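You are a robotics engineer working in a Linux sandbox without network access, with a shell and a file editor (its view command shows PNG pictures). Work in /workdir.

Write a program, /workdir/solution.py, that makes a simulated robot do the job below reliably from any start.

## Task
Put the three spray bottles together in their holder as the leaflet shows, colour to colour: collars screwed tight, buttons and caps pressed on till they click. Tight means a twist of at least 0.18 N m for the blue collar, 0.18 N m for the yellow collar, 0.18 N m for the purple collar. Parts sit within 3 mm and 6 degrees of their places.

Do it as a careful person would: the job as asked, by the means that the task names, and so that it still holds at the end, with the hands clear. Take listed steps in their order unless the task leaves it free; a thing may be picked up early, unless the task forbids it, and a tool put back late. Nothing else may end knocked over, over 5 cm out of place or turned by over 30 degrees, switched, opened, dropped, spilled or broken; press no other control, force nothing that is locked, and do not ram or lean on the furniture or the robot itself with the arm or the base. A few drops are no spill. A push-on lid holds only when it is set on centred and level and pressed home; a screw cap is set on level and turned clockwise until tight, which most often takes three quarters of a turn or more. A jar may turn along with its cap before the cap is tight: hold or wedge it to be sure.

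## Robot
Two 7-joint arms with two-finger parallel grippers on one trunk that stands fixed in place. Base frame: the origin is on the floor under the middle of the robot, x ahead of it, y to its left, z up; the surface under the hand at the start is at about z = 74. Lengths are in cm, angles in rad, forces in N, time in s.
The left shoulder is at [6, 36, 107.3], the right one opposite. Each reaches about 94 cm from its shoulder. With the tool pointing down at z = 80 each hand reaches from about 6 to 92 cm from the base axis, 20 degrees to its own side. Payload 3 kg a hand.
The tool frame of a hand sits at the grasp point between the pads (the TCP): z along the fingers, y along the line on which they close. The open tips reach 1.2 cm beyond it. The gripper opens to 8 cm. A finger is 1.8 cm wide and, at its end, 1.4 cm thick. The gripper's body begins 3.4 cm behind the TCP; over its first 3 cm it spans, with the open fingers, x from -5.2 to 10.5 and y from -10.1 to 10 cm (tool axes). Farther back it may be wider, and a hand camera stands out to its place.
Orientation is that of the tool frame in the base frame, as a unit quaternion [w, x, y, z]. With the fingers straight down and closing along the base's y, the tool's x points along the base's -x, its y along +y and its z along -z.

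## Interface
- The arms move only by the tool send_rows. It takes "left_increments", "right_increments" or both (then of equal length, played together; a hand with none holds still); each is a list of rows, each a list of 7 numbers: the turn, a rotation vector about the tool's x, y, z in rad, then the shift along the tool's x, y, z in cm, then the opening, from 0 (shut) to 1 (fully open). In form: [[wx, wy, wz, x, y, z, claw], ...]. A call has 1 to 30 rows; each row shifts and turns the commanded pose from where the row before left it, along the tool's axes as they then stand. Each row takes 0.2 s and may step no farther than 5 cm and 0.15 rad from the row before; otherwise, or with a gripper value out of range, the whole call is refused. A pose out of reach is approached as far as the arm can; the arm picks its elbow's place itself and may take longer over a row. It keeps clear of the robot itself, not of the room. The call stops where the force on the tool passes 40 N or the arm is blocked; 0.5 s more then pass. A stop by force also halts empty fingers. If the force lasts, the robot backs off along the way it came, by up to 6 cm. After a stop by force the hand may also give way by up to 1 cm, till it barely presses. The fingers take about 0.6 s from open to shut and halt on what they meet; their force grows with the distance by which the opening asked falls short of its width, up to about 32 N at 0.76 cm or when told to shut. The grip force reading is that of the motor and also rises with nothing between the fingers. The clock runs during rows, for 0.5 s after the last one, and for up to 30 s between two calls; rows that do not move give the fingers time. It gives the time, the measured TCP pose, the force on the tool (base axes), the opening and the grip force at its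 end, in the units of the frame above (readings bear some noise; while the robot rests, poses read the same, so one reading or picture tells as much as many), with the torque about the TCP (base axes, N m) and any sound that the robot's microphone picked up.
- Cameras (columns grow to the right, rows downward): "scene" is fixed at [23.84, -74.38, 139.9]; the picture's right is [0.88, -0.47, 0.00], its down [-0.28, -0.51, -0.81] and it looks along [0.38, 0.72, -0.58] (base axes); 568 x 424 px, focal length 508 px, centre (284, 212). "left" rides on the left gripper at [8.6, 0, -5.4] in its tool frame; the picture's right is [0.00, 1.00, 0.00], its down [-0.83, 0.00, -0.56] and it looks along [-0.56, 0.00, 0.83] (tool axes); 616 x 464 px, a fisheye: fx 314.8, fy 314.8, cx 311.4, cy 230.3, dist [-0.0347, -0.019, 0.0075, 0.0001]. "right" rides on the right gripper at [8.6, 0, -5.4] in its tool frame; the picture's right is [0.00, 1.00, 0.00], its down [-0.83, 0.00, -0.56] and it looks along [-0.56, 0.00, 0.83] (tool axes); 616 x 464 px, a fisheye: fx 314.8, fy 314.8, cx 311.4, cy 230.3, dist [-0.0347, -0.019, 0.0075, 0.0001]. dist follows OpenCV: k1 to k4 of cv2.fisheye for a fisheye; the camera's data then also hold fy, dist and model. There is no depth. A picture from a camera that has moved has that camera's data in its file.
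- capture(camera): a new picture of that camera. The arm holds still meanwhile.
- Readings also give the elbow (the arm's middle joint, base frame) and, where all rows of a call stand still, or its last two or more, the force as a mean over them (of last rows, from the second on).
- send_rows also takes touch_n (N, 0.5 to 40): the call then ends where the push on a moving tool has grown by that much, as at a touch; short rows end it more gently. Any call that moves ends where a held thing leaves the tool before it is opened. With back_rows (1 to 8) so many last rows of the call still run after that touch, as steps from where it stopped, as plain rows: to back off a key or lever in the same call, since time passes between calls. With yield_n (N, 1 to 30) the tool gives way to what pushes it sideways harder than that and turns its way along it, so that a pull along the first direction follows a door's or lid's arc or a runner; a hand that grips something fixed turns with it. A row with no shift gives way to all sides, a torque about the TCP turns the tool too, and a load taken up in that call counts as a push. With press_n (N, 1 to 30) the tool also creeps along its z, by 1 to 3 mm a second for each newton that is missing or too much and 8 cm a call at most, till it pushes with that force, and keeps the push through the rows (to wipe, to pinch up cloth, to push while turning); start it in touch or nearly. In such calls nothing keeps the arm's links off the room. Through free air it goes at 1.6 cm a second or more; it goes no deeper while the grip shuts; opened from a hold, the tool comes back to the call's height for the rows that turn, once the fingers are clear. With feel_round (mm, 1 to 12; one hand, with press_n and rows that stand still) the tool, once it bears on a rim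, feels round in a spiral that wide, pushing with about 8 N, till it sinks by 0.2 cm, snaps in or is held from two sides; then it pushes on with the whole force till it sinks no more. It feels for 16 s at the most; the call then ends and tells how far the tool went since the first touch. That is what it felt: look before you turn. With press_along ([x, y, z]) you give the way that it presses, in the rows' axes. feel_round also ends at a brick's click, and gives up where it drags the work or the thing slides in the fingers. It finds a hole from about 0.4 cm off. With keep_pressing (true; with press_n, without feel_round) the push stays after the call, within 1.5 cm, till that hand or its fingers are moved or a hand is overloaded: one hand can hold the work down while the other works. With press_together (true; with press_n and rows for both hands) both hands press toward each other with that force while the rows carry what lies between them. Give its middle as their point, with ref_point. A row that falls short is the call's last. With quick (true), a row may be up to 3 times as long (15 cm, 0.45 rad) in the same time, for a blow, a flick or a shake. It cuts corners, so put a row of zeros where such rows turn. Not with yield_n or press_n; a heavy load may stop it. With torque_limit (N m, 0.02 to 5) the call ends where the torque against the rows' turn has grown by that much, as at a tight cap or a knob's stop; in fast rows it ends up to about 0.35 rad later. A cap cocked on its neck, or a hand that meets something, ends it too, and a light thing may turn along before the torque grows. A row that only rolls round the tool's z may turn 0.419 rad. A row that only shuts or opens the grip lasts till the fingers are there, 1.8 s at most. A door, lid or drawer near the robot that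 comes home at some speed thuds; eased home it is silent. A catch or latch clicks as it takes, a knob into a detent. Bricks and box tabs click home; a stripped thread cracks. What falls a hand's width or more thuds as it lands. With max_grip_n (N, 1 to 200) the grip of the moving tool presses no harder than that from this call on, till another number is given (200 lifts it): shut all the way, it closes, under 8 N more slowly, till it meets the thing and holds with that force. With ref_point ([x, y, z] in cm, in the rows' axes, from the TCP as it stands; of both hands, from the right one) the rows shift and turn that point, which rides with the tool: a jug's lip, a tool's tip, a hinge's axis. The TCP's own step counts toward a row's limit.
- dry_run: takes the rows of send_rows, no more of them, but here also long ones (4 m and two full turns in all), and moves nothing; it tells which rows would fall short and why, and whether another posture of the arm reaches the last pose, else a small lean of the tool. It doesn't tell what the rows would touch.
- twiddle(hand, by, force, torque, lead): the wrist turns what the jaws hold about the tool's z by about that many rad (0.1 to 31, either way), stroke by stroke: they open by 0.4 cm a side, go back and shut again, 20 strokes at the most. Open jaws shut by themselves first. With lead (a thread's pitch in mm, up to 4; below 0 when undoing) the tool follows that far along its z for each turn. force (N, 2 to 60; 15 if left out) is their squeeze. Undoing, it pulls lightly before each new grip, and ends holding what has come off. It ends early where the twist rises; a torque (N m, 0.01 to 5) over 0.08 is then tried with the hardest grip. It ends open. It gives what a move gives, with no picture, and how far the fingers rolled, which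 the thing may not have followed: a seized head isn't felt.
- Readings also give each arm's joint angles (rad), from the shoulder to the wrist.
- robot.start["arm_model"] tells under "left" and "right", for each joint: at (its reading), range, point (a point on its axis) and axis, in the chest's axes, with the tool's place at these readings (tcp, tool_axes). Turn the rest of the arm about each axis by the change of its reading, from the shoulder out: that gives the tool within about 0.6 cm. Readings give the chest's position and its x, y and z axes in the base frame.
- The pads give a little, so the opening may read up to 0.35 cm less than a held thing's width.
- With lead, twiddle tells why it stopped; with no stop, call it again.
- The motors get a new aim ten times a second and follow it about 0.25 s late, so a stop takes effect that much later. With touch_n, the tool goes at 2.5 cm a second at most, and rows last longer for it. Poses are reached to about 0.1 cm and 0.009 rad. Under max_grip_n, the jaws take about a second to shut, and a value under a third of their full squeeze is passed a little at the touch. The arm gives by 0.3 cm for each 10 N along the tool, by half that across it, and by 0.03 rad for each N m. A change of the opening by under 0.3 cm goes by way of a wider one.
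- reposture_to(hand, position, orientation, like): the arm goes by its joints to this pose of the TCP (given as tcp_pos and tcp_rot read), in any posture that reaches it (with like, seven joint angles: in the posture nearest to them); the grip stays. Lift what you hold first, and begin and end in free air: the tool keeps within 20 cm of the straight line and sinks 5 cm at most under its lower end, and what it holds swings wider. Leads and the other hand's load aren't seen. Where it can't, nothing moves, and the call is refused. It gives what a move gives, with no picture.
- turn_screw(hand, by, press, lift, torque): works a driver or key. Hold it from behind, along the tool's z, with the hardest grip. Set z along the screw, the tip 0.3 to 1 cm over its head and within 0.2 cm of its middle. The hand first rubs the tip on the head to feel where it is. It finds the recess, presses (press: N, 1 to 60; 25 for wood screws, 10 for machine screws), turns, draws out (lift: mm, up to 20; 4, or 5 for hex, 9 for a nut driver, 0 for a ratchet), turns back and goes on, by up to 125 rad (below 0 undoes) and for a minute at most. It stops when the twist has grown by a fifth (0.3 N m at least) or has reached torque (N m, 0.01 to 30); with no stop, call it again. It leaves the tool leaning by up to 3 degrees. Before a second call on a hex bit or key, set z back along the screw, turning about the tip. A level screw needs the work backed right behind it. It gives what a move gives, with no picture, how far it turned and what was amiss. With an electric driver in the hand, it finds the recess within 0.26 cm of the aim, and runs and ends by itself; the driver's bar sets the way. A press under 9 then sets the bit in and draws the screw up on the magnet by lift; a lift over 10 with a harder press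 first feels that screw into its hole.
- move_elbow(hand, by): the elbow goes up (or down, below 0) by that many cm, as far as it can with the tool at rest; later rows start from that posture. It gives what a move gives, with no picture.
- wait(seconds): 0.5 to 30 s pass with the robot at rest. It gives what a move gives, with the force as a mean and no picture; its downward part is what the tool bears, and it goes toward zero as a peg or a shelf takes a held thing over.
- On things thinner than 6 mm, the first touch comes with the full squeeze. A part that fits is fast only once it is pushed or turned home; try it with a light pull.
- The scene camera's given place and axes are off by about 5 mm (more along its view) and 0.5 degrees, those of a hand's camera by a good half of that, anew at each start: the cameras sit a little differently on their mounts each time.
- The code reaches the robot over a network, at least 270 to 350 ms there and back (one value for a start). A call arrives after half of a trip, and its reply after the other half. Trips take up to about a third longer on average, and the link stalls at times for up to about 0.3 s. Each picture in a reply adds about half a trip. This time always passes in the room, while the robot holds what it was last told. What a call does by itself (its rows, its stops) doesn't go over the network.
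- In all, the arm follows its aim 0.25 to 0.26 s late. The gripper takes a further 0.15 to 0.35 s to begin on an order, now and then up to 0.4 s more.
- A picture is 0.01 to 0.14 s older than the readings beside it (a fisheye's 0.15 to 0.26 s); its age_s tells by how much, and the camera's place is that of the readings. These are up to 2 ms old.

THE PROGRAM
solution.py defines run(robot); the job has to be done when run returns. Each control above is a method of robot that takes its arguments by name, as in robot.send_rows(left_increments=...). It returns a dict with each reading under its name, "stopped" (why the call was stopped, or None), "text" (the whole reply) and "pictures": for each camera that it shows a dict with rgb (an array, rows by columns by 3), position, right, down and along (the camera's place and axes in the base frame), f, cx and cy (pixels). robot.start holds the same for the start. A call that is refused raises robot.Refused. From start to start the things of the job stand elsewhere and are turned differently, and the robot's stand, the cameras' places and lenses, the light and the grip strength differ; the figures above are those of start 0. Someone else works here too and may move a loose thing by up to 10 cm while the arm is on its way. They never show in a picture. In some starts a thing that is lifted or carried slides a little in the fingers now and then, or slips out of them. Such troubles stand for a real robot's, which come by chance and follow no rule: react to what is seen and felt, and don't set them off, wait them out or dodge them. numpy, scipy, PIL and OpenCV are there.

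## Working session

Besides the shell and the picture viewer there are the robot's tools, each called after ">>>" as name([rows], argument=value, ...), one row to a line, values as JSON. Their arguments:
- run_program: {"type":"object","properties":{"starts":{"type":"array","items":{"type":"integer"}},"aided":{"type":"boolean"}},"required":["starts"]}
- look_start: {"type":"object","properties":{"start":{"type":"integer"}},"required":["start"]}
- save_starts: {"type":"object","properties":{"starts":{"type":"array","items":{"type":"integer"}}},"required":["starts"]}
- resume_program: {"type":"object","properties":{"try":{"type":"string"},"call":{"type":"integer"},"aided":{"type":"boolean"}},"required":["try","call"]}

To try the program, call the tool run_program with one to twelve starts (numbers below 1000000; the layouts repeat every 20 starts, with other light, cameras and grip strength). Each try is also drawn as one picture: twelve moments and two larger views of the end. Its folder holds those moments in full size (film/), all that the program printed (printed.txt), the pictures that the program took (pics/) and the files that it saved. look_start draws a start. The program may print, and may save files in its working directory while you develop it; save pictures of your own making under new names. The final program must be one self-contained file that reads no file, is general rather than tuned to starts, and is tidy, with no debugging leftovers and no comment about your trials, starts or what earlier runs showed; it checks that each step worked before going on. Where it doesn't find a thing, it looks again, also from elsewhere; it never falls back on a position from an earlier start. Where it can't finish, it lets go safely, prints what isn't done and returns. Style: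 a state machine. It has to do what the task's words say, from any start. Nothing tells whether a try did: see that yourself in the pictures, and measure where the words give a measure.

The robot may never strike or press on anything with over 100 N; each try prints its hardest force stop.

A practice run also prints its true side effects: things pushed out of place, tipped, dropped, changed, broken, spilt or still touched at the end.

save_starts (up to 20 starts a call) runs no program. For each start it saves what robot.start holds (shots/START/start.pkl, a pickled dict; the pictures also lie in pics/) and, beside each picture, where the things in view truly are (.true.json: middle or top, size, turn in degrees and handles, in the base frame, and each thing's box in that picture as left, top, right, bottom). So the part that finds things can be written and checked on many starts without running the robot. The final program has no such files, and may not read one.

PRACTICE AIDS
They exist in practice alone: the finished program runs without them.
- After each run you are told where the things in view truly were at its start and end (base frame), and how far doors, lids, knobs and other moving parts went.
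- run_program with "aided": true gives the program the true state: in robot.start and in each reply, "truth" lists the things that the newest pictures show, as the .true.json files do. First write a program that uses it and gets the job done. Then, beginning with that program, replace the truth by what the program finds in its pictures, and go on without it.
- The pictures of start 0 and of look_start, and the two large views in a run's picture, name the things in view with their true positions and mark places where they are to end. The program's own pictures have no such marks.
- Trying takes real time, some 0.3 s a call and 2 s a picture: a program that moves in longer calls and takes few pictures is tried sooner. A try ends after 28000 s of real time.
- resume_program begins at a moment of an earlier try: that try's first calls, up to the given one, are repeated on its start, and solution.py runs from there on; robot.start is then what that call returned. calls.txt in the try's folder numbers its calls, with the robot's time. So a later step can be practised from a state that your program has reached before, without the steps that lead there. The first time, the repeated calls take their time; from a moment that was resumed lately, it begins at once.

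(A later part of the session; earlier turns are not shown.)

```bash
cd /workdir; cat dev/src/e_job.py
```

```text
# ---------------------------------------------------------------- the state machine

class State(Enum):
    SURVEY = auto()
    CALIBRATE = auto()
    MAP = auto()
    CHOOSE = auto()
    SEARCH = auto()
    APPROACH = auto()
    GRASP = auto()
    PARK = auto()
    CARRY = auto()
    SEAT = auto()
    RELEASE = auto()
    SCREW = auto()
    RECOVER = auto()
    FINISH = auto()
    DONE = auto()


SURVEY_POSES = ((44, 42, 0.35), (46, 14, 0.35), (58, 14, 0.0), (58, 38, 0.1))
STEEP, SLANTING = (0.3, 0.1, 0.5, -0.15), (-0.15, 0.1, 0.35, 0.6)     # pitches to look from
ALIGNED = 0.08
PATIENCE = 14           # setbacks allowed in one step
TIGHT = 0.18


class Job:
    def __init__(self, robot):
        self.robot = robot
        self.arms = [Arm(robot, "right"), Arm(robot, "left")]
        self.arm = None         # the arm that is away from its home pose
        self.scene = Scene()
        self.planner = Planner(self.scene, self.arms)
        self.views = []
        self.steps = [(kind, colour) for kind in ORDER for colour in COLOURS]
        self.undone = []
        self.setbacks = 0
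        self.plan = Plan(None)  # how the part at hand is picked up
        self.held = None        # the part between the fingers, in the tool frame
        self.lost = None        # a part to look for, at its last known place
        self.missed = []        # parts that were not there when the hand came for them
        self.parking = None     # the pose in which the held part is to be set down

    def run(self):
        state = State.SURVEY
        while state is not State.DONE:
            try:
                state = getattr(self, state.name.lower())()
            except (Setback, self.robot.Refused) as setback:
                print(f"{state.name.lower()}: {setback}")
                self.setbacks += 1
                state = State.RECOVER if self.setbacks < 2 * PATIENCE else State.DONE

    # ---- moving about

    def use(self, arm):
        """Only one arm at a time works over the table."""
        if self.arm not in (None, arm):
            self.travel(self.arm.home, FULL_OPENING)
        self.arm = arm

    def travel(self, goal, opening=None):
        """Goes up, across at a safe height, and down to the goal."""
        arm, stride = self.arm, CARRYING_STRIDE if self.held else STRIDE
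        first, *way = self.planner.crossing(arm, goal, max(arm.width, opening or 0), self.held)
        stopped = first.pos[2] > arm.pose.pos[2] + 0.2 and arm.follow([first], stride)
        if not stopped:
            if first.pos[2] > 92 and not self.held:
                arm.straighten()
            arm.opening = arm.opening if opening is None else opening
            stopped = arm.follow(way + [goal], stride)
        self.check_grip()
        if stopped:
            raise Setback("the arm was stopped on its way")
        if np.linalg.norm(arm.pose.pos - goal.pos) > 1.5:
            raise Setback("the arm fell short")

    def check_grip(self):
        held, arm = self.held, self.arm
        if held and arm.width < 0.25:
            self.held, self.lost = None, carried(held, arm.pose.pos, arm.rot)
            raise Setback(f"the {held} has left the fingers")

    def look_from(self, arm, pose):
        """A picture from a pose, or from as near to it as the arm gets."""
        try:
            self.use(arm)
            self.travel(pose, FULL_OPENING)
        except Setback as setback:
            print(f"look: {setback}")
        return self.arm.look()

    def look_pose(self, arm, point, twist, distance, pitches=STEEP):
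        """A pose that shows a point with the wrist at a given twist; None if there is none."""
        boxes, skin = boxes_of(self.scene.things()) + [TABLE_TOP], hand_skin(FULL_OPENING)[::5]
        fronts = [thing for thing in self.scene.things() if all(box.gap(point) > 0.3 for box in thing.boxes())]
        for extra, pitch in itertools.product((0, 4, 9), pitches):
            rot = Pose(point, arm.yaw_for(point, twist), pitch).rot
            eye = point - (distance + extra) * rot @ arm.camera.seat_rot[:, 2]
            pose = Pose(eye - rot @ arm.camera.seat_pos, arm.yaw_for(point, twist), pitch)
            hidden = pitches is SLANTING and any(thing.covers(eye, point[None])[0] for thing in fronts)
            if not hidden and arm.strain(pose) < 1.5 and clearance(skin, pose, boxes, 3.0) >= 3.0:
                return pose
        return None

    def look_round(self, point, twists, distance=28.0, pitches=STEEP):
        """Pictures of a point from several sides, taken one by one as they are asked for."""
        for twist in twists:
            for arm in sorted(self.arms, key=lambda arm: arm.remoteness(point) + 12 * (arm is not self.arm)):
                pose = self.look_pose(arm, point, twist, distance, pitches)
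                if pose:
                    yield self.look_from(arm, pose)
                    break

    def busy_arm_first(self):
        return sorted(self.arms, key=lambda arm: arm is not self.arm)

    # ---- getting to know the table

    def survey(self):
        self.arm, scene = self.arms[1], self.scene
        for yaw in (0.0, -0.6):
            for arm in self.arms:
                poses = [Pose(np.array([x, y * arm.side, 104.0]), yaw * arm.side, pitch)
                         for x, y, pitch in SURVEY_POSES]
                self.views += [self.look_from(arm, pose) for pose in poses]
                arm.camera.learn_table([view for view in self.views if view.camera is arm.camera])
            scene.holder, scene.stand = find_holder(self.views), find_stand(self.views, len(COLOURS))
            scene.leaflet = find_leaflet(self.views, bare_table(self.views))
            if len(scene.fixtures()) == 3:
                break
        if scene.holder is None:
            print("the holder was not found")
            return State.FINISH
        return State.CALIBRATE

    def calibrate(self):
        scene = self.scene
        for arm in self.busy_arm_first():
            for twists in ((1.2, -0.2, -1.5, -2.7), (-2.0, -0.8, 0.6)):
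                poses = [self.look_pose(arm, scene.holder.pos, twist, 25.0) for twist in twists]
                self.views += [self.look_from(arm, pose) for pose in poses if pose]
                own = [view for view in self.views if view.camera is arm.camera]
                holder, support = calibrate(arm.camera, own, scene.holder)
                if support > 0.8:
                    scene.holder = holder
                    break
        return State.MAP

    def map(self):
        self.add_missing(self.views)
        for point in self.hiding_places():
            if not self.missing():
                break
            self.views += self.look_round(point, (-2.8, -1.4))
            self.add_missing(self.views)
        self.scene.note_doubts(bare_table(self.views))
        return State.CHOOSE

    def missing(self):
        """How many parts of each kind and colour are still needed and have no known place."""
        needed = Counter((kind, colour_of(kind, colour)) for kind, colour in self.steps)
        return needed - Counter(part.name for part in self.scene.loose)

    def add_missing(self, views):
        for name, count in self.missing().items():
            self.scene.add_parts(views, *name, count)

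    def hiding_places(self):
        """Points on the table to look at again: behind the tall things, then all over."""
        scene = self.scene
        places = [thing.pos + thing.rot @ [6, 0, 0] for thing in (scene.stand, scene.holder) if thing]
        places += [np.array([x, y, 0.0]) for x, y in ((35, -40), (35, 0), (35, 40), (70, 40), (70, 5), (70, -35))]
        return [np.r_[place[:2], TABLE] for place in places]

    def search(self):
        """Looks for the lost part, first round its last known place, then everywhere."""
        scene, lost, seat, inspected = self.scene, self.lost, self.seat_now(), []
        self.lost = None
        for point in [np.r_[lost.pos[:2], TABLE]] + self.hiding_places():
            views = list(self.look_round(point, (-0.2, -1.4, -2.6)))
            if lost.kind == "pump":
                scene.follow_stand(views)
                scene.add_parts(views, *lost.name, self.missing()[lost.name])
            if lost.name == seat.name and self.missing()[lost.name]:
                scene.add_seated(views, *self.steps[0])
            leads = find_fallen(views, lost, point, 24.0, scene.things()) if self.missing()[lost.name] else []
            for lead, score in leads[:3]:
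                if self.missing()[lost.name] and score > 0.35 and not any(map(lead.is_at, inspected)):
                    inspected.append(lead)
                    self.inspect(lead)
            if not self.missing()[lost.name] or lost.name != seat.name or scene.loose_like(seat):
                return State.CHOOSE
        return self.give_up("none was found that could be grasped")

    def inspect(self, lead):
        """Looks closely at what may be a part, from all sides, and takes it up if it is one."""
        scene = self.scene
        scene.strays.append(lead)
        views = list(self.look_round(lead.middle, (-2.8, -1.4, 0.0, 1.3), 21.0, SLANTING))
        scene.strays.remove(lead)
        scene.add_found(find_fallen(views, lead, lead.middle, 6.0, scene.things()), 1)

    # ---- choosing what to do

    def seat_now(self):
        return self.scene.seat_of(*self.steps[0])

    def advance(self):
        self.steps.pop(0)
        self.setbacks = 0
        return State.CHOOSE

    def give_up(self, reason):
        """Leaves this step, and what would go on top of it, undone."""
        kind, colour = self.steps[0]
        self.undone.append(f"{kind} of the {colour} bottle: {reason}")
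        self.undone += [f"{k} of the {c} bottle" for k, c in self.steps[1:] if c == colour]
        self.steps[1:] = [step for step in self.steps[1:] if step[1] != colour]
        return self.advance()

    def choose(self):
        if not self.steps:
            return State.FINISH
        if self.setbacks > PATIENCE:
            return self.give_up("too many setbacks")
        scene, seat = self.scene, self.seat_now()
        if any(part.kind == seat.kind == "collar" for part in scene.stacks[self.steps[0][1]]):
            return State.SCREW
        if not scene.loose_like(seat):
            self.lost = seat
            return State.SEARCH
        clearing = seat.kind == "bottle" and self.setbacks < 4 and self.planner.clearing(self.arm)
        self.plan = clearing or self.planner.fetching(seat, self.arm)
        if self.plan.arm:
            return State.APPROACH
        print(f"there is no room to grasp the {seat}")
        scene.strays += scene.loose_like(seat)
        scene.loose = [part for part in scene.loose if part not in scene.strays]
        return State.CHOOSE

    # ---- picking up and setting down

    def approach(self):
        """Goes above the part, and corrects its place and the grasp by a close picture."""
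        plan, old, scene = self.plan, self.plan.part, self.scene
        self.use(plan.arm)
        self.travel(plan.grasp.raised(HOVER), old.shape.width + FINGER_ROOM)
        part = resight(plan.arm.look(), old, scene.things(without=[old]))
        if part is None and not any(map(old.is_at, self.missed)):
            self.lose(old, "is not where it was seen")
        part = part or old
        turn = part.rot @ old.rot.T
        grasp = Pose(part.pos + turn @ (plan.grasp.pos - old.pos), plan.grasp.yaw + heading(turn), plan.grasp.pitch)
        change = np.linalg.norm(grasp.pos - plan.grasp.pos) + 3 * abs(heading(turn))
        old.pos, old.rot, plan.grasp = part.pos, part.rot, grasp
        if change > 0.6:
            self.setbacks += 1
            return State.CHOOSE
        return State.GRASP

    def lose(self, part, why):
        """Forgets where a part is; what has failed several times at one place is taken for no part."""
        self.scene.loose.remove(part)
        self.missed.append(part)
        if sum(map(part.is_at, self.missed)) > 2:
            self.scene.strays.append(part)
        self.lost = part
        raise Setback(f"the {part} {why}")

    def grasp(self):
        arm, plan, part = self.arm, self.plan, self.plan.part
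        stopped = arm.follow([plan.grasp.raised(HOVER - 1), plan.grasp.raised(0.3)], stride=1.0, touch_n=4)
        if stopped and arm.pose.pos[2] > plan.grasp.pos[2] + 0.6:
            raise Setback("the hand met something on its way down")
        arm.follow([plan.grasp], touch_n=4)
        arm.set_opening(0.0)
        if abs(arm.width - part.shape.width) > 0.35:
            self.lose(part, "was not between the fingers")
        self.scene.loose.remove(part)
        self.held = gripped(part, arm)
        if plan.homeward:
            return State.CARRY
        self.parking = self.planner.parking(arm, self.held) or plan.grasp
        self.setbacks += 1
        return State.PARK

    def park(self):
        """Sets the held part down away from its seat."""
        arm, goal, held = self.arm, self.parking, self.held
        self.travel(goal.raised(4.0 - held.shape.bottom))
        arm.follow([goal.raised(-0.3)], stride=0.5, touch_n=3)
        self.check_grip()
        self.lost = carried(held, arm.pose.pos, arm.rot)
        self.let_go(HOVER)
        return State.SEARCH

    def let_go(self, rise):
        self.arm.set_opening(max(self.arm.width + FINGER_ROOM, self.arm.opening))
        self.held = None
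        self.arm.shift(min(rise, max(0.0, 104 - self.arm.pose.pos[2])) * UP, stride=2.0)

    # ---- putting home

    def carry(self):
        seat = self.seat_now()
        goal, _ = self.planner.placing(self.arm, self.held, seat, self.arm.pose.yaw)
        if goal is None:
            raise Setback(f"there is no room to put the {self.held} home")
        self.travel(goal.raised(seat.shape.entry + 2.0))
        return State.SEAT

    def held_in(self, view):
        return carried(self.held, view.tool_pos, view.tool_rot)

    def check_hold(self):
        """Notes a slip of the held part if pictures from two heights agree on it. Returns the last one."""
        arm, things = self.arm, self.scene.things()
        view = arm.look()
        first = locate_slipped(view, self.held_in(view), things)
        if first is None:
            return view
        first = within(first, view.tool_pos, view.tool_rot)
        arm.shift(1.5 * UP)
        self.check_grip()
        view = arm.look()
        second = locate_slipped(view, self.held_in(view), things)
        if second and pixels_apart(view, second, carried(first, view.tool_pos, view.tool_rot)) < 5:
            self.held = within(second, view.tool_pos, view.tool_rot)
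        return view

    def sight_seat(self, view, held):
        """The held part's seat, by the pocket or by what stands in it as the picture shows them."""
        scene, (kind, colour) = self.scene, self.steps[0]
        if kind != "bottle":
            scene.refit_stack(view, colour, [held])
            return self.seat_now()
        blockers = scene.things(without=[scene.holder]) + [held]
        found, _ = locate([view], [[scene.holder]], 0.35, blockers)
        (holder,), support = fit([view], found, (0.2, 0.2, 0, 0, 0, 0.01), blockers)
        holder = holder if support > 0.45 else scene.holder
        return Part(kind, colour, holder.pocket(colour), holder.rot)

    def align(self, view, height, nudge):
        """Brings the held part over its seat, at a height above it, by what the camera shows.

        Returns the seat and the height of the grasp point at which the part is home.
        """
        arm = self.arm
        for round_ in range(4):
            view = arm.look() if round_ else view
            held, _ = locate_held(view, self.held_in(view), self.scene.things())
            seat = self.sight_seat(view, held)
            error = seat.pos + nudge + height * UP - held.pos
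            turn = wrapped(heading(seat.rot) - heading(held.rot), math.pi / 2) if held.kind == "bottle" else 0.0
            home = holding_pose(self.held, seat, arm.pose.yaw + turn)
            if held.tilt < 0.03:
                home = replace(home, pos=arm.pose.pos + seat.pos - held.pos)
            goal = replace(home, pos=home.pos + nudge + height * UP)
            miss = np.linalg.norm(error[:2]) + 2 * abs(turn) + 0.2 * abs(error[2]) + 2 * held.tilt
            if miss > ALIGNED:
                way = [goal.at_height(arm.pose.pos[2]), goal] if error[2] < -1 else [goal]
                arm.follow(way, stride=1.0, touch_n=4)
                self.check_grip()
            if miss < 3 * ALIGNED:
                break
        return seat, home.pos[2]

    def seat(self):
        """Lowers the part onto its seat; where it catches, tries again a little to the side."""
        arm, (kind, colour) = self.arm, self.steps[0]
        shape, snaps = SHAPES[kind], kind in ("button", "cap")
        arm.clicked = False
        for attempt in range(14):
            if abs(arm.width - shape.width) > 0.35:
                raise Setback(f"the {self.held} has slid too far in the fingers")
            view = self.check_hold()
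            if self.held_in(view).tilt > 0.2 and self.setbacks < PATIENCE:
                self.setbacks += 1
                return State.CARRY
            nudge = 0.04 * math.sqrt(max(0, attempt - 1)) * spun(2.4 * attempt)[:, 0]
            seat, home = self.align(view, shape.snug + 0.25, nudge)
            down = home + shape.thread
            touched = arm.shift((down - 0.7 - arm.pose.pos[2]) * UP, stride=0.25, touch_n=8 if snaps else 3)
            self.check_grip()
            caught = arm.pose.pos[2] > down + 0.25 and not arm.clicked
            if caught and (kind == "bottle" or attempt % 4 == 3 and kind != "collar"):
                arm.feel_way_down(12 if snaps else 7)
                self.check_grip()
            if arm.clicked or (touched or not snaps) and arm.pose.pos[2] < down + 0.25:
                if snaps:
                    arm.press_till_click()
                self.scene.stacks[colour].append(replace(seat, pos=seat.pos + shape.thread * UP))
                return State.RELEASE
            arm.shift(max(0.4, home + shape.snug + 0.25 - arm.pose.pos[2]) * UP)
        raise Setback(f"the {self.held} does not go home")

    def release(self):
        kind, colour = self.steps[0]
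        clicked = self.arm.clicked and kind in ("button", "cap")
        self.let_go(4.0)
        if not self.sits(colour, SHAPES[kind].thread):
            if clicked:
                self.undone.append(f"{kind} of the {colour} bottle: it clicked, but is not seen in its place")
                return self.advance()
            self.lost = self.scene.stacks[colour].pop()
            raise Setback(f"the {self.lost} does not sit right")
        return State.SCREW if kind == "collar" else self.advance()

    def sits(self, colour, rise):
        """Tells whether the top part of a stack is seen upright, so much above its seat."""
        scene = self.scene
        others = self.look_round(scene.stacks[colour][-1].pos, (-0.2, -1.6), 18.0)
        return any(scene.top_sits(view, colour, rise) for view in itertools.chain([self.arm.look()], others))

    def reach_collar(self, plan, height):
        """Puts the open fingers round the collar, which rests at a height above its seat."""
        arm, shape = self.arm, plan.part.shape
        pos = self.scene.stacks[self.steps[0][1]][-1].pos
        grasp = replace(plan.grasp, pos=np.r_[pos[:2], self.seat_now().pos[2] + height + shape.grip])
        arm.set_opening(shape.width + FINGER_ROOM)
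        arm.follow([replace(grasp, pos=arm.pose.pos)])
        arm.follow([grasp], stride=1.0, touch_n=4)

    def hover_over_collar(self, plan):
        self.use(plan.arm)
        self.travel(plan.grasp.raised(3.5), plan.part.shape.width + FINGER_ROOM)
        self.scene.refit_stack(plan.arm.look(), self.steps[0][1])

    def screw(self):
        """Runs the collar down, feels that it is tight and sees that it is low; else undoes it."""
        colour, thread = self.steps[0][1], SHAPES["collar"].thread
        stack = self.scene.stacks[colour]
        plan = self.planner.screwing(stack[-1], self.arm)
        if plan.grasp is None:
            return self.give_up("there is no room to turn it")
        self.hover_over_collar(plan)
        arm, wound, tight = plan.arm, 0.0, False
        for height in (thread, 0.1, 0.1):
            if not tight:
                self.reach_collar(plan, height)
                angle, stopped = arm.twiddle(16.0, TIGHT + 0.07)
                wound += angle
                if stopped:
                    self.reach_collar(plan, 0.1)
                    tight = arm.tighten(TIGHT)
        self.let_go(4.0)
        stack[-1] = replace(stack[-1], pos=np.r_[stack[-1].pos[:2], self.seat_now().pos[2]])
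        if tight and self.sits(colour, 0.0):
            return self.advance()
        self.hover_over_collar(plan)
        left = min(wound, 14.0) + 2.0
        while left > 0.5:
            self.reach_collar(plan, thread * max(0.0, 1 - left / 16))
            left -= max(1.0, arm.twiddle(-left, 3 * TIGHT)[0])
        self.lost = stack.pop()
        raise Setback(f"the {self.lost} does not screw down")

    # ---- when things go wrong, and the end

    def recover(self):
        """Puts back what is held, and gets the hand clear."""
        self.planner.failed.append(self.plan)
        if self.held and self.setbacks < PATIENCE + 3:
            self.parking = self.planner.parking(self.arm, self.held) or self.plan.grasp
            return State.PARK
        if self.held:
            self.arm.shift((TABLE - self.arm.pose.pos[2]) * UP, touch_n=3)
        self.let_go(HOVER)
        return State.SEARCH if self.lost and self.steps else State.CHOOSE

    def finish(self):
        self.travel(self.arm.home, FULL_OPENING)
        return State.DONE


def run(robot):
    job = Job(robot)
    job.run()
    undone = job.undone + [f"{kind} of the {colour} bottle" for kind, colour in job.steps]
    print("not done: " + "; ".join(undone) if undone else "all three bottles are put together")
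```

```bash
cd /workdir; sed -n 280,318p dev/src/b_vision.py; cat dev/trace.py dev/tv.sh dev/lg.py dev/ed.py; cat /tmp/t3.py
```

```text
        holder, = moved([holder], np.r_[step[6:8], 0, 0, 0, step[8]])
    return holder, float(np.mean(np.abs(misses - slopes @ step) < 1.0))


# ---------------------------------------------------------------- finding things by colour

FOUND = 0.6
CELL = 0.5
WORKSPACE = lattice(np.arange(15, 105, CELL), np.arange(-70, 70, CELL), [0.0])[:, :, 0]


def share(views, points, label, blockers=()):
    """For each point, the share of the pictures that see it in which it has the label's colour."""
    shown = np.array([view.shows(points, label) for view in views])
    some, shares = shown.any(0), np.zeros(points.shape[:-1])
    seen = np.array([view.sees(points[some], blockers) for view in views])
    shares[some] = (seen & shown[:, some]).sum(0) / np.maximum(seen.sum(0), 1)
    return shares


def best_pattern(maps, anchors, angles):
    """The pose at which patterns of points best match their maps of the workspace.

    maps pairs each map with its pattern; the weakest match counts. Returns x, y, angle, score.
    """
    best = (0.0, 0.0, 0.0, 0.0)
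    places = WORKSPACE[anchors][:, :2]
    for angle in angles if len(places) else ():
        scores = []
        for image, pattern in maps:
            points = places[:, None] + np.array(pattern, float) @ spun(angle)[:2, :2].T
            cells = np.moveaxis((points - WORKSPACE[0, 0, :2]) / CELL, -1, 0)
            scores.append(ndimage.map_coordinates(image, cells, order=1).mean(1))
        scores = np.prod(scores, axis=0) ** (1 / len(maps))
        if scores.max() > best[3]:
            best = (*places[scores.argmax()], angle, scores.max())
    return best




# ---- development tracing
import pickle as _pickle, time as _time, traceback as _tb, copy as _copy
np.set_printoptions(precision=2, suppress=True, linewidth=220)
_LOG, _JOB, _CALLS, _SEEN = [], [], [0], {}
_out = open('trace.txt', 'w')
def _say(*a):
    print(*a, file=_out, flush=True)
def _state(job):
    d = {k: v for k, v in job.__dict__.items() if k not in ('robot', 'arms', 'arm', 'views', 'plan', 'planner', 'parking')}
    d['part'] = job.plan.part
    d['scene'] = dict(job.scene.__dict__, doubt=None)
    def plain(x):
        if isinstance(x, (Part, Holder, Stand, Leaflet)): return (type(x).__name__, _copy.deepcopy(x.__dict__))
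        if isinstance(x, dict): return {k: plain(v) for k, v in x.items()}
        if isinstance(x, list): return [plain(v) for v in x]
        return x if isinstance(x, (int, float, str, tuple, np.ndarray, type(None))) else None
    return plain(d)
def _look(self):
    r = self.robot.capture(camera=self.name); pic = r['pictures'][self.name]; _CALLS[0] += 1; self.listen(r)
    if 'heard' in r['text']: _say('   HEARD IN LOOK', [l for l in r['text'].split('\n') if 'heard' in l])
    v = View(pic, self.camera, self.width); v.n = len(_LOG)
    p = dict(pic); p['rgb'] = cv2.imencode('.jpg', np.asarray(pic['rgb']), [cv2.IMWRITE_JPEG_QUALITY, 98, cv2.IMWRITE_JPEG_SAMPLING_FACTOR, cv2.IMWRITE_JPEG_SAMPLING_FACTOR_444])[1]
    _LOG.append(dict(cam=self.name, pic=p, p=self.pose.pos, R=self.rot, w=self.width, truth=r.get('truth'), call=_CALLS[0], tag=_JOB[1],
                     corr=self.camera.correction.copy(), seat=(self.camera.seat_pos, self.camera.seat_rot), tint=self.camera.table_tint, job=_state(_JOB[0])))
    tr = ''
    job = _JOB[0]
    if r.get('truth') and job.plan and job.plan.part and _JOB[1] != 'map':
        me = job.lost or job.plan.part; ts = [t for t in r['truth'] if t['name'] == ('spray' if me.colour == 'white' else me.colour) + ' ' + me.kind]
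        if ts:
            t = min(ts, key=lambda t: np.linalg.norm(np.array(t['centre']) - self.pose.pos)); tr = f"TRUE {t['centre']} foot {t['foot_top_z'][0]} yaw {t['yaw']} tilt {t['tilt']}"
            if job.held:
                c = v.tool_rot.T @ (np.array(t['centre']) - v.tool_pos); m = job.held.at((job.held.shape.top + job.held.shape.bottom) / 2)
                tr += f' DIN {c - m}' + (' SLIP' if np.linalg.norm(c - m) > 0.25 or t['tilt'] > 2 else '')
    for t in r.get('truth') or []:
        c = np.array(t['centre']); old = _SEEN.setdefault(t['name'], [])
        if all(np.linalg.norm(c - o) > 0.6 for o in old):
            near_hand = any(np.linalg.norm((c - a.pose.pos)[:2]) < 1.5 for a in job.arms) and _JOB[1] in ('seat', 'release', 'screw', 'carry')
            if not near_hand and _JOB[1] not in ('survey', 'calibrate', 'map') and any(k in t['name'] for k in SHAPES): _say('   MOVED', t, [o.tolist() for o in old[:3]])
            old.append(c)
    _say(f'   look #{v.n} call {_CALLS[0]}', tr)
    return v
Arm.look = _look
_send = Arm.send
def _send2(self, steps, turn=0.0, **o):
    r = _send(self, steps, turn, **o); _CALLS[0] += 1
    ex = [l[:110] for l in self.reply['text'].split('\n') if not l.startswith(('time_s', 'left_', 'right_', 'chest', 'left joints', 'right joints', 'stops so far'))]
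    ex = ['TOUCH' if 'changed by as much' in l else l for l in ex]
    _say(f"   {self.name[0]}{_CALLS[0]} t={self.reply['time_s']} n={len(steps)} p={self.pose.pos} y={self.pose.yaw:.2f} pt={self.pose.pitch:.2f} w={self.width} f={self.force.round(1)} mz={self.twist_felt} q35={self.joints[2]:.1f},{self.joints[4]:.1f}", *[f'{k}={x}' for k, x in o.items() if k != 'press_along'], *ex)
    return r
Arm.send = _send2
_tw = Arm.twiddle
def _tw2(self, *a):
    r = _tw(self, *a); _CALLS[0] += 1
    ex = [l[:160] for l in self.reply['text'].split('\n') if not l.startswith(('time_s', 'left_', 'right_', 'chest', 'left joints', 'right joints', 'stops so far'))]
    _say(f"   twiddle {_CALLS[0]} t={self.reply['time_s']} p={self.pose.pos} y={self.pose.yaw:.2f} w={self.width}", *ex)
    return r
Arm.twiddle = _tw2
def _wrap(name, show):
    f = getattr(Job, name)
    def g(self, *a, **k):
        r = f(self, *a, **k); _say('  ', name, show(self, a, r)); return r
    setattr(Job, name, g)
def _wrap_state(name):
    f = getattr(Job, name)
    def g(self):
        _JOB[:] = [self, name]; _say(name.upper(), self.steps[:1], f'cpu {_time.process_time():.0f}'); return f(self)
    setattr(Job, name, g)
for _s in State:
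    if _s is not State.DONE: _wrap_state(_s.name.lower())
_wrap('sight_seat', lambda s, a, r: f'{r.pos} err {(r.pos - a[1].pos)}')
def _wrapc(cls, name, show):
    f = getattr(cls, name)
    def g(self, *a, **k):
        r = f(self, *a, **k); _say('  ', name, show(self, a, r)); return r
    setattr(cls, name, g)
def _plan(s, a, r): return r and f'{r.part} {r.part and r.part.pos} cost {r.cost:.2f} ' + (f'{r.arm.name} yaw {r.grasp.yaw:.2f} pitch {r.grasp.pitch} home {r.homeward} at {r.grasp.pos}' if r.arm else '')
_wrapc(Planner, 'fetching', _plan); _wrapc(Planner, 'clearing', _plan); _wrapc(Planner, 'screwing', _plan)
_wrapc(Planner, 'parking', lambda s, a, r: r and f'{r.pos} yaw {r.yaw:.2f} pitch {r.pitch:.2f}')
_FIT = [None]
_fit = fit
def fit(*a, **k):
    r = _fit(*a, **k); _FIT.append(r); del _FIT[:-12]; return r
_wrapc(Scene, 'top_sits', lambda s, a, r: f'{r} {_FIT[-1][0][0]} rise {_FIT[-1][0][0].pos[2] - s.seat_of(_FIT[-1][0][0].kind, a[1]).pos[2]:.2f} tilt {_FIT[-1][0][0].tilt:.3f} sup {_FIT[-1][1]:.2f}')
_resight = resight
def resight(v, p, b):
    _FIT[:] = []; r = _resight(v, p, b); _say('   resight', r and f'{r.pos} off {r.pos - p.pos} tilt {r.tilt:.2f}', 'sup', [round(f[1], 2) for f in _FIT]); return r
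_held = locate_held
def locate_held(v, p, b):
    r = _held(v, p, b); _say('   held', r[0].pos, f'tilt {r[0].tilt:.3f} off {r[0].pos - p.pos} sup {r[1]:.2f}'); return r
_slipped = locate_slipped
def locate_slipped(v, p, b):
    _FIT[:] = []; r = _slipped(v, p, b)
    if r: _say('   SLID', r.pos, f'tilt {r.tilt:.3f} off {r.pos - p.pos} px {pixels_apart(v, p, r):.1f} sup', [round(f[1], 2) for f in _FIT])
    return r
_wrap('align', lambda s, a, r: f'home {r[1]:.2f}')
_seated = sight_seated
def sight_seated(*a):
    r = _seated(*a); _say(f'   seated {r[0].pos} {r[1]:.2f}'); return r
_calib = calibrate
def calibrate(c, v, h):
    r = _calib(c, v, h); _say('   calib', len(v), c.correction[:3], c.correction[3:] * 1000, r[0].pos, f'{heading(r[0].rot):.4f} {r[1]:.2f}'); return r
_find = find_parts
def find_parts(views, kind, colour, *a):
    r = _find(views, kind, colour, *a); _say('   find', colour, kind, *[f'{p.pos[:2]} {s:.2f}' for p, s in r[:5]]); return r
_fallen = find_fallen
def find_fallen(views, model, centre, reach, things):
    r = _fallen(views, model, centre, reach, things)
    _say('   fallen', model, len(views), reach, *[f'{p.middle} ax {p.rot[:, 2]} {s:.2f} |' for p, s in r[:3]])
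    if r and reach < 10 and model.kind in ('cap', 'button'):
        p = r[0][0]; _say('   hollow', *[f"{'top' if h else 'bottom'} {x:.2f}/{w:.2f}" for v in views for h in (0.0, p.shape.top) for x, w in [hollowness(v, p, h, things)] if w])
    return r
_print = print
def print(*a, **k):
    _print(*a, **k)
    if 'file' not in k: _say('!!', *a)
_run = run
def run(robot):
    try:
        _run(robot)
    except Exception:
        _say(_tb.format_exc()); raise
    finally:
        _pickle.dump(_LOG, open('log.pkl', 'wb'))
#!/bin/bash
# key lines of a trace
grep -nE "INJECTED|^!!|fallen|hollow|fetching|parking|SLID|SLIP|stopped|MOVED|Traceback|Error" runs/$1/trace.txt | grep -vE "fetching.*pitch 0.0 home True" | sed -E "s/'size': \[[^]]*\], //; s/'(name|centre|yaw|tilt)': //g; s/, 'foot_top_z.*//; s/  +/ /g; s/ q35=[^ ]*//; s/; the commanded pose.*//" | cut -c1-${2:-190}
import sys,pickle,glob; sys.path.insert(0,'/workdir/dev')
import sol
from sol import *
from PIL import Image
np.set_printoptions(precision=2,suppress=True,linewidth=200)
def unplain(x):
    if isinstance(x,tuple) and len(x)==2 and x[0] in('Part','Holder','Stand','Leaflet'): return getattr(sol,x[0])(**x[1])
    if isinstance(x,dict): return {k:unplain(v) for k,v in x.items()}
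    if isinstance(x,list): return [unplain(v) for v in x]
    return x
class Log:
    def __init__(s,run):
        s.L=pickle.load(open(sorted(glob.glob(f"/workdir/runs/{run}/log.pkl")+glob.glob(f"/workdir/runs/{run}_*/log.pkl"))[0],'rb')); s.cams={}
        for l in s.L:
            c=s.cams.setdefault(l['cam'],Camera.__new__(Camera)); c.seat_pos,c.seat_rot=l['seat']; c.correction=l['corr']; c.table_tint=l['tint']
    def __len__(s): return len(s.L)
    def __getitem__(s,i):
        l=s.L[i]; p=dict(l['pic']); p['rgb']=cv2.imdecode(p['rgb'],1); v=View(p,s.cams[l['cam']],l['w'])
        v.job=unplain(l['job']); v.scene=Scene(); v.scene.__dict__.update({k:x for k,x in v.job['scene'].items() if x is not None}); v.truth=l['truth']; v.tag=l['tag']; v.n=i; v.l=l
        return v
def crop(v,things,size=None,out=400,blockers=(),gain=1.3,centre=None):
    uv=v.project(v.edges_of(things,blockers)[:,:3]) if things else np.zeros((0,2))
    if centre is not None: c=v.project(np.array(centre,float))
    elif len(uv): c=(uv.min(0)+uv.max(0))/2
    else: c=v.middle
    size=size or (np.ptp(uv,axis=0).max()/2+15 if len(uv) else 300); s=out/(2*size)
    M=np.array([[s,0,-(c[0]-size)*s],[0,s,-(c[1]-size)*s]])
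    im=cv2.warpAffine(np.clip(v.rgb*float(gain),0,255).astype(np.uint8),M,(out,out),flags=cv2.INTER_CUBIC)
    for p in uv: cv2.circle(im,tuple((M@np.r_[p,1]*16).astype(int).tolist()),18,(255,0,0),-1,cv2.LINE_AA,4)
    im=im[::-1,::-1].copy(); cv2.putText(im,f'{getattr(v,"n","")} {getattr(v,"tag","")}',(3,12),0,.45,(255,255,0)); return im
def sheet(ims,cols=4,path='/tmp/a.png'):
    ims=list(ims); ims+=[ims[0]*0]*(-len(ims)%cols)
    Image.fromarray(np.vstack([np.hstack(ims[i:i+cols]) for i in range(0,len(ims),cols)])).save(path)
def edit(f,*pairs):
    p='/workdir/dev/'+(f if '/' in f or f=='trace.py' else 'src/'+f); s=open(p).read()
    for pair in pairs:
        if len(pair)==3:
            a,z,b=pair; assert s.count(a)==1,(f,a,s.count(a)); i=s.index(a); j=s.index(z,i+1) if z else len(s); s=s[:i]+b+s[j:]
        else:
            a,b=pair; assert s.count(a)==1,(f,a,s.count(a)); s=s.replace(a,b)
    open(p,'w').write(s)
import sys,time; sys.path.insert(0,'/workdir/dev')
from lg import *
class A(Arm):
    def __init__(s,name,cam):
        s.name=name; s.side=1 if name=='left' else -1; s.shoulder=np.array([6.0,36.0*s.side,107.3]); s.camera=cam
L=Log('024_start108'); arms={n:A(n,c) for n,c in L.cams.items()}
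for i in range(len(L)):
    if L.L[i]['tag']=='approach':
        v=L[i]; sc=v.scene; pl=Planner(sc,list(arms.values())); seat=sc.seat_of(*v.job['steps'][0]); plan=pl.fetching(seat,None)
        if not plan.homeward or not plan.arm: continue
        arm=plan.arm; arm.pose=plan.grasp; arm.rot=plan.grasp.rot; sc.loose.remove(plan.part); held=gripped(plan.part,arm)
        goal,_=pl.placing(arm,held,seat,plan.grasp.yaw); t=time.time(); way=pl.crossing(arm,goal.raised(seat.shape.entry+2),held.shape.width,held)
        print(plan.part,plan.part.pos[:2],f'{time.time()-t:.2f}s',[round(p.pos[2]-plan.grasp.pos[2]) for p in way])
```

```bash
cd /workdir; dev/tv.sh 025_start119 220 | tail -40; grep -n "clearing" runs/025_start119/trace.txt | head; ls runs/025_start119; grep -n "stopped on its way" -B8 -A4 runs/025_start119/trace.txt | cut -c1-260
```

```text
369: twiddle 211 t=548.2 p=[43.76 -2.09 84.38] y=1.47 w=5.23 fingers rolled: 13.003 strokes: 7 stopped: the twist at the wrist rose to the torque asked for
421: twiddle 245 t=665.0 p=[ 43.76 -10.57 84.46] y=1.48 w=5.29 fingers rolled: 12.671 strokes: 7 stopped: the twist at the wrist rose to the torque asked for
435: fetching button [ 35.69 -34.41 74. ] cost 0.89 right yaw -0.00 pitch 0.2 home True at [ 35.69 -34.41 75.55]
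467: fetching button [ 31.47 -35.57 74. ] cost 1.30 right yaw -0.00 pitch 0.5 home True at [ 31.47 -35.57 75.68]
498: fetching button [49.58 -9.2 74. ] cost inf 
499:!! there is no room to grasp the button
510: fallen button 3 24.0 [ 43.79 -15.86 75.22] ax [-0. 0. -1.] 0.60 | [ 43.79 -15.86 75.22] ax [-0. 0. -1.] 0.60 | [ 38.26 -11.69 74.75] ax [0.62 0.79 0. ] 0.41 |
520: fallen button 4 6.0 [ 48.86 -12.05 74.75] ax [ 1. -0.05 0. ] 0.41 | [ 40.8 -11.48 74.75] ax [ 0.97 -0.23 0. ] 0.00 |
521: hollow
532: fallen button 4 6.0 [ 43.48 -16.38 75.23] ax [-0. -0. -1.] 0.51 |
533: hollow bottom 0.09/0.96 bottom 0.17/0.85 bottom 0.09/0.92
542: fallen button 3 24.0 [ 44.27 -16.83 75.22] ax [ 0. 0. -1.] 0.49 | [ 73.85 -48.11 74.75] ax [0.98 0.18 0. ] 0.45 | [ 73.91 -48.47 74.73] ax [ 0. -0. 1.] 0.31 |
545: r325 t=847.2 n=13 p=[ 73.75 -51.2 86.34] y=1.46 pt=-0.12 w=7.94 f=[2.9 3. 1.1] mz=0.37 stopped in row 12 (right hand): the force on the tool passed its limit at 44 N (the readings are from after th
546:!! look: the arm was stopped on its way
552: fallen button 4 6.0 [ 68.18 -56.86 74.75] ax [-0.02 1. -0. ] 0.21 | [ 74.48 -54.58 74.75] ax [-0.8 -0.61 -0. ] 0.17 | [ 72.02 -55.11 74.75] ax [-0.21 0.98 -0. ] 0.16 |
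553: hollow top 0.01/0.52 top 0.00/0.81
562: fallen button 3 24.0 [ 44.19 -15.89 75.22] ax [ 0. -0. -1.] 0.60 | [50.04 -9.3 77.92] ax [ 0. -0. -1.] 0.52 | [38.92 -9.97 74.75] ax [-0.21 -0.98 -0. ] 0.21 |
574: fallen button 4 6.0 [ 46.86 -11.78 81.76] ax [-0.46 -0.89 0.01] 0.17 |
575: hollow bottom 0.25/0.58
583: fallen button 3 24.0 [ 31.41 -48.46 74.75] ax [ 0.1 0.99 -0. ] 0.35 | [ 29.88 -48.48 74.75] ax [-0.13 -0.99 0. ] 0.31 | [ 43.57 -50.23 74.75] ax [-0.58 -0.82 -0. ] 0.31 |
592: fallen button 3 24.0 [ 21.5 -12.66 74.75] ax [-0.18 -0.98 -0. ] 0.52 | [ 21.45 -14.28 74.75] ax [-0.07 -1. 0. ] 0.51 | [21.42 6.58 74.75] ax [-0.01 -1. -0. ] 0.49 |
605: fallen button 4 6.0
615: fallen button 4 6.0
627: fallen button 4 6.0
638: fallen button 3 24.0 [33.47 64.43 74.75] ax [-0.99 0.13 0. ] 0.66 | [38.25 66.6 74.75] ax [-0.16 0.99 -0. ] 0.62 | [43.33 64.36 74.75] ax [-1. 0.06 0. ] 0.52 |
648: fallen button 4 6.0 [32.99 68.97 74.72] ax [ 0. -0. -1.] 0.46 | [33.43 64.02 74.75] ax [ 0.34 0.94 -0. ] 0.34 | [37.5 61.33 77.1 ] ax [ 0.04 -0.99 0.1 ] 0.32 |
649: hollow bottom 0.06/0.81 bottom 0.21/0.78 bottom 0.08/0.79 bottom 0.15/0.62
659: fallen button 4 6.0 [37.49 70.07 76.76] ax [-0.04 -1. -0.03] 0.31 | [35.38 66.53 79.62] ax [-0.16 -0.99 0.03] 0.29 | [37.48 65.77 74.75] ax [-0.81 0.59 0. ] 0.29 |
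660: hollow bottom 0.08/0.53 top 0.09/0.62 top 0.00/0.68
670: fallen button 4 6.0 [43.39 64.83 74.75] ax [0.11 0.99 0. ] 0.47 | [43.8 61.32 74.75] ax [ 1. -0.08 0. ] 0.38 | [43.2 69.69 74.73] ax [-0. 0. -1.] 0.28 |
671: hollow top 0.13/0.58 top 0.07/0.36 bottom 0.09/0.47 bottom 0.26/0.60
680: fallen button 3 24.0 [99.9 46.08 74.75] ax [-0.86 0.52 0. ] 0.53 | [100.19 40.01 74.75] ax [-0.78 0.62 -0. ] 0.47 | [99.88 41.66 74.75] ax [-0.75 -0.66 0. ] 0.44 |
681: fallen button 0 6.0
682: fallen button 0 6.0
683: fallen button 0 6.0
692: fallen button 3 24.0 [69.36 1.71 78.38] ax [-0.6 0.8 0.02] 0.23 | [68.26 10.72 74.75] ax [-0.16 0.99 -0. ] 0.00 | [68.34 15.88 74.75] ax [-0.94 -0.35 0. ] 0.00 |
702: fallen button 3 24.0 [ 65.63 -48.55 74.75] ax [-0.77 0.64 0. ] 0.29 | [ 77.68 -51.8 74.75] ax [0.8 0.6 0. ] 0.20 | [ 76.82 -52.64 74.75] ax [0.08 1. 0. ] 0.20 |
704: fetching blue cap [ 35.83 -12.74 74. ] cost 0.98 left yaw -0.00 pitch -0.2 home True at [ 35.83 -12.74 76.75]
736: fetching yellow cap [37.89 5.19 74. ] cost 3.74 right yaw -0.00 pitch -0.35 home True at [37.89 5.19 76.84]
771:!! not done: button of the purple bottle: none was found that could be grasped; cap of the purple bottle
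57:   clearing None
88:   clearing None
120:   clearing None
calls.txt
film
film.png
log.pkl
pics
printed.txt
solution.py
trace.txt
538-   look #83 call 320 TRUE [49.6, -9.2, 74.7] foot 74.0 yaw 49.0 tilt 0
539-   r321 t=830.8 n=12 p=[ 63.26 -20.02  93.1 ] y=2.88 pt=0.30 w=7.94 f=[-0.9  0.  -0.3] mz=-0.01 q35=0.5,-0.6
540-   look #84 call 322 TRUE [49.6, -9.2, 74.7] foot 74.0 yaw 49.0 tilt 0
541-   seated [ 44.01 -10.49  86.03] 0.12
542-   fallen button 3 24.0 [ 44.27 -16.83  75.22] ax [ 0.  0. -1.] 0.49 | [ 73.85 -48.11  74.75] ax [0.98 0.18 0.  ] 0.45 | [ 73.91 -48.47  74.73] ax [ 0. -0.  1.] 0.31 |
543-   r323 t=843.4 n=12 p=[ 78.11 -50.49  85.99] y=2.63 pt=-0.15 w=7.94 f=[ 0.5 -0.2  0.2] mz=-0.01 q35=0.4,-0.3
544-   look #85 call 324 TRUE [49.6, -9.2, 74.7] foot 74.0 yaw 49.0 tilt 0
545-   r325 t=847.2 n=13 p=[ 73.75 -51.2   86.34] y=1.46 pt=-0.12 w=7.94 f=[2.9 3.  1.1] mz=0.37 q35=0.2,-0.0 stopped in row 12 (right hand): the force on the tool passed its limit at 44 N (the readings are from after th
546:!! look: the arm was stopped on its way
547-   look #86 call 326 TRUE [49.6, -9.2, 74.7] foot 74.0 yaw 49.0 tilt 0
548-   r327 t=851.5 n=15 p=[ 69.01 -47.01  86.04] y=-0.20 pt=-0.16 w=7.94 f=[ 0.   0.2 -0.3] mz=0.01 q35=-0.1,0.2
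549-   look #87 call 328 TRUE [49.6, -9.2, 74.7] foot 74.0 yaw 49.0 tilt 0
550-   r329 t=855.2 n=12 p=[ 73.35 -43.19  86.1 ] y=-1.47 pt=-0.15 w=7.94 f=[-0.6  0.1  0.5] mz=0.02 q35=-0.5,0.2
```

```bash
cd /workdir; grep -n "top_sits" runs/025_start108/trace.txt | tail -12; grep -h top_sits runs/02[45]_*/trace.txt | grep -c True;  grep top_sits runs/02[45]_*/trace.txt | grep False | cut -c1-200
```

```text
386:   top_sits True yellow collar rise 0.61 tilt 0.010 sup 0.83
406:   top_sits True yellow collar rise -0.01 tilt 0.008 sup 0.77
438:   top_sits True purple collar rise 0.59 tilt 0.009 sup 0.81
459:   top_sits True purple collar rise -0.02 tilt 0.010 sup 0.80
520:   top_sits True button rise -0.02 tilt 0.021 sup 0.79
549:   top_sits True button rise 0.00 tilt 0.023 sup 0.78
615:   top_sits True button rise -0.03 tilt 0.023 sup 0.95
656:   top_sits True blue cap rise 0.01 tilt 0.009 sup 0.84
688:   top_sits False yellow cap rise 0.28 tilt 0.029 sup 0.89
692:   top_sits False yellow cap rise 0.26 tilt 0.026 sup 0.85
695:   top_sits False yellow cap rise 0.25 tilt 0.031 sup 0.86
725:   top_sits True purple cap rise -0.00 tilt 0.027 sup 0.80
386
runs/024_start101/trace.txt:   top_sits False blue cap rise 0.01 tilt 0.012 sup 0.34
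runs/024_start101/trace.txt:   top_sits False blue cap rise 0.02 tilt 0.032 sup 0.13
runs/024_start101/trace.txt:   top_sits False blue cap rise 0.11 tilt 0.022 sup 0.33
runs/025_start108/trace.txt:   top_sits False yellow cap rise 0.28 tilt 0.029 sup 0.89
runs/025_start108/trace.txt:   top_sits False yellow cap rise 0.26 tilt 0.026 sup 0.85
runs/025_start108/trace.txt:   top_sits False yellow cap rise 0.25 tilt 0.031 sup 0.86
runs/025_start119/trace.txt:   top_sits False pump rise 0.03 tilt 0.004 sup 0.55
```

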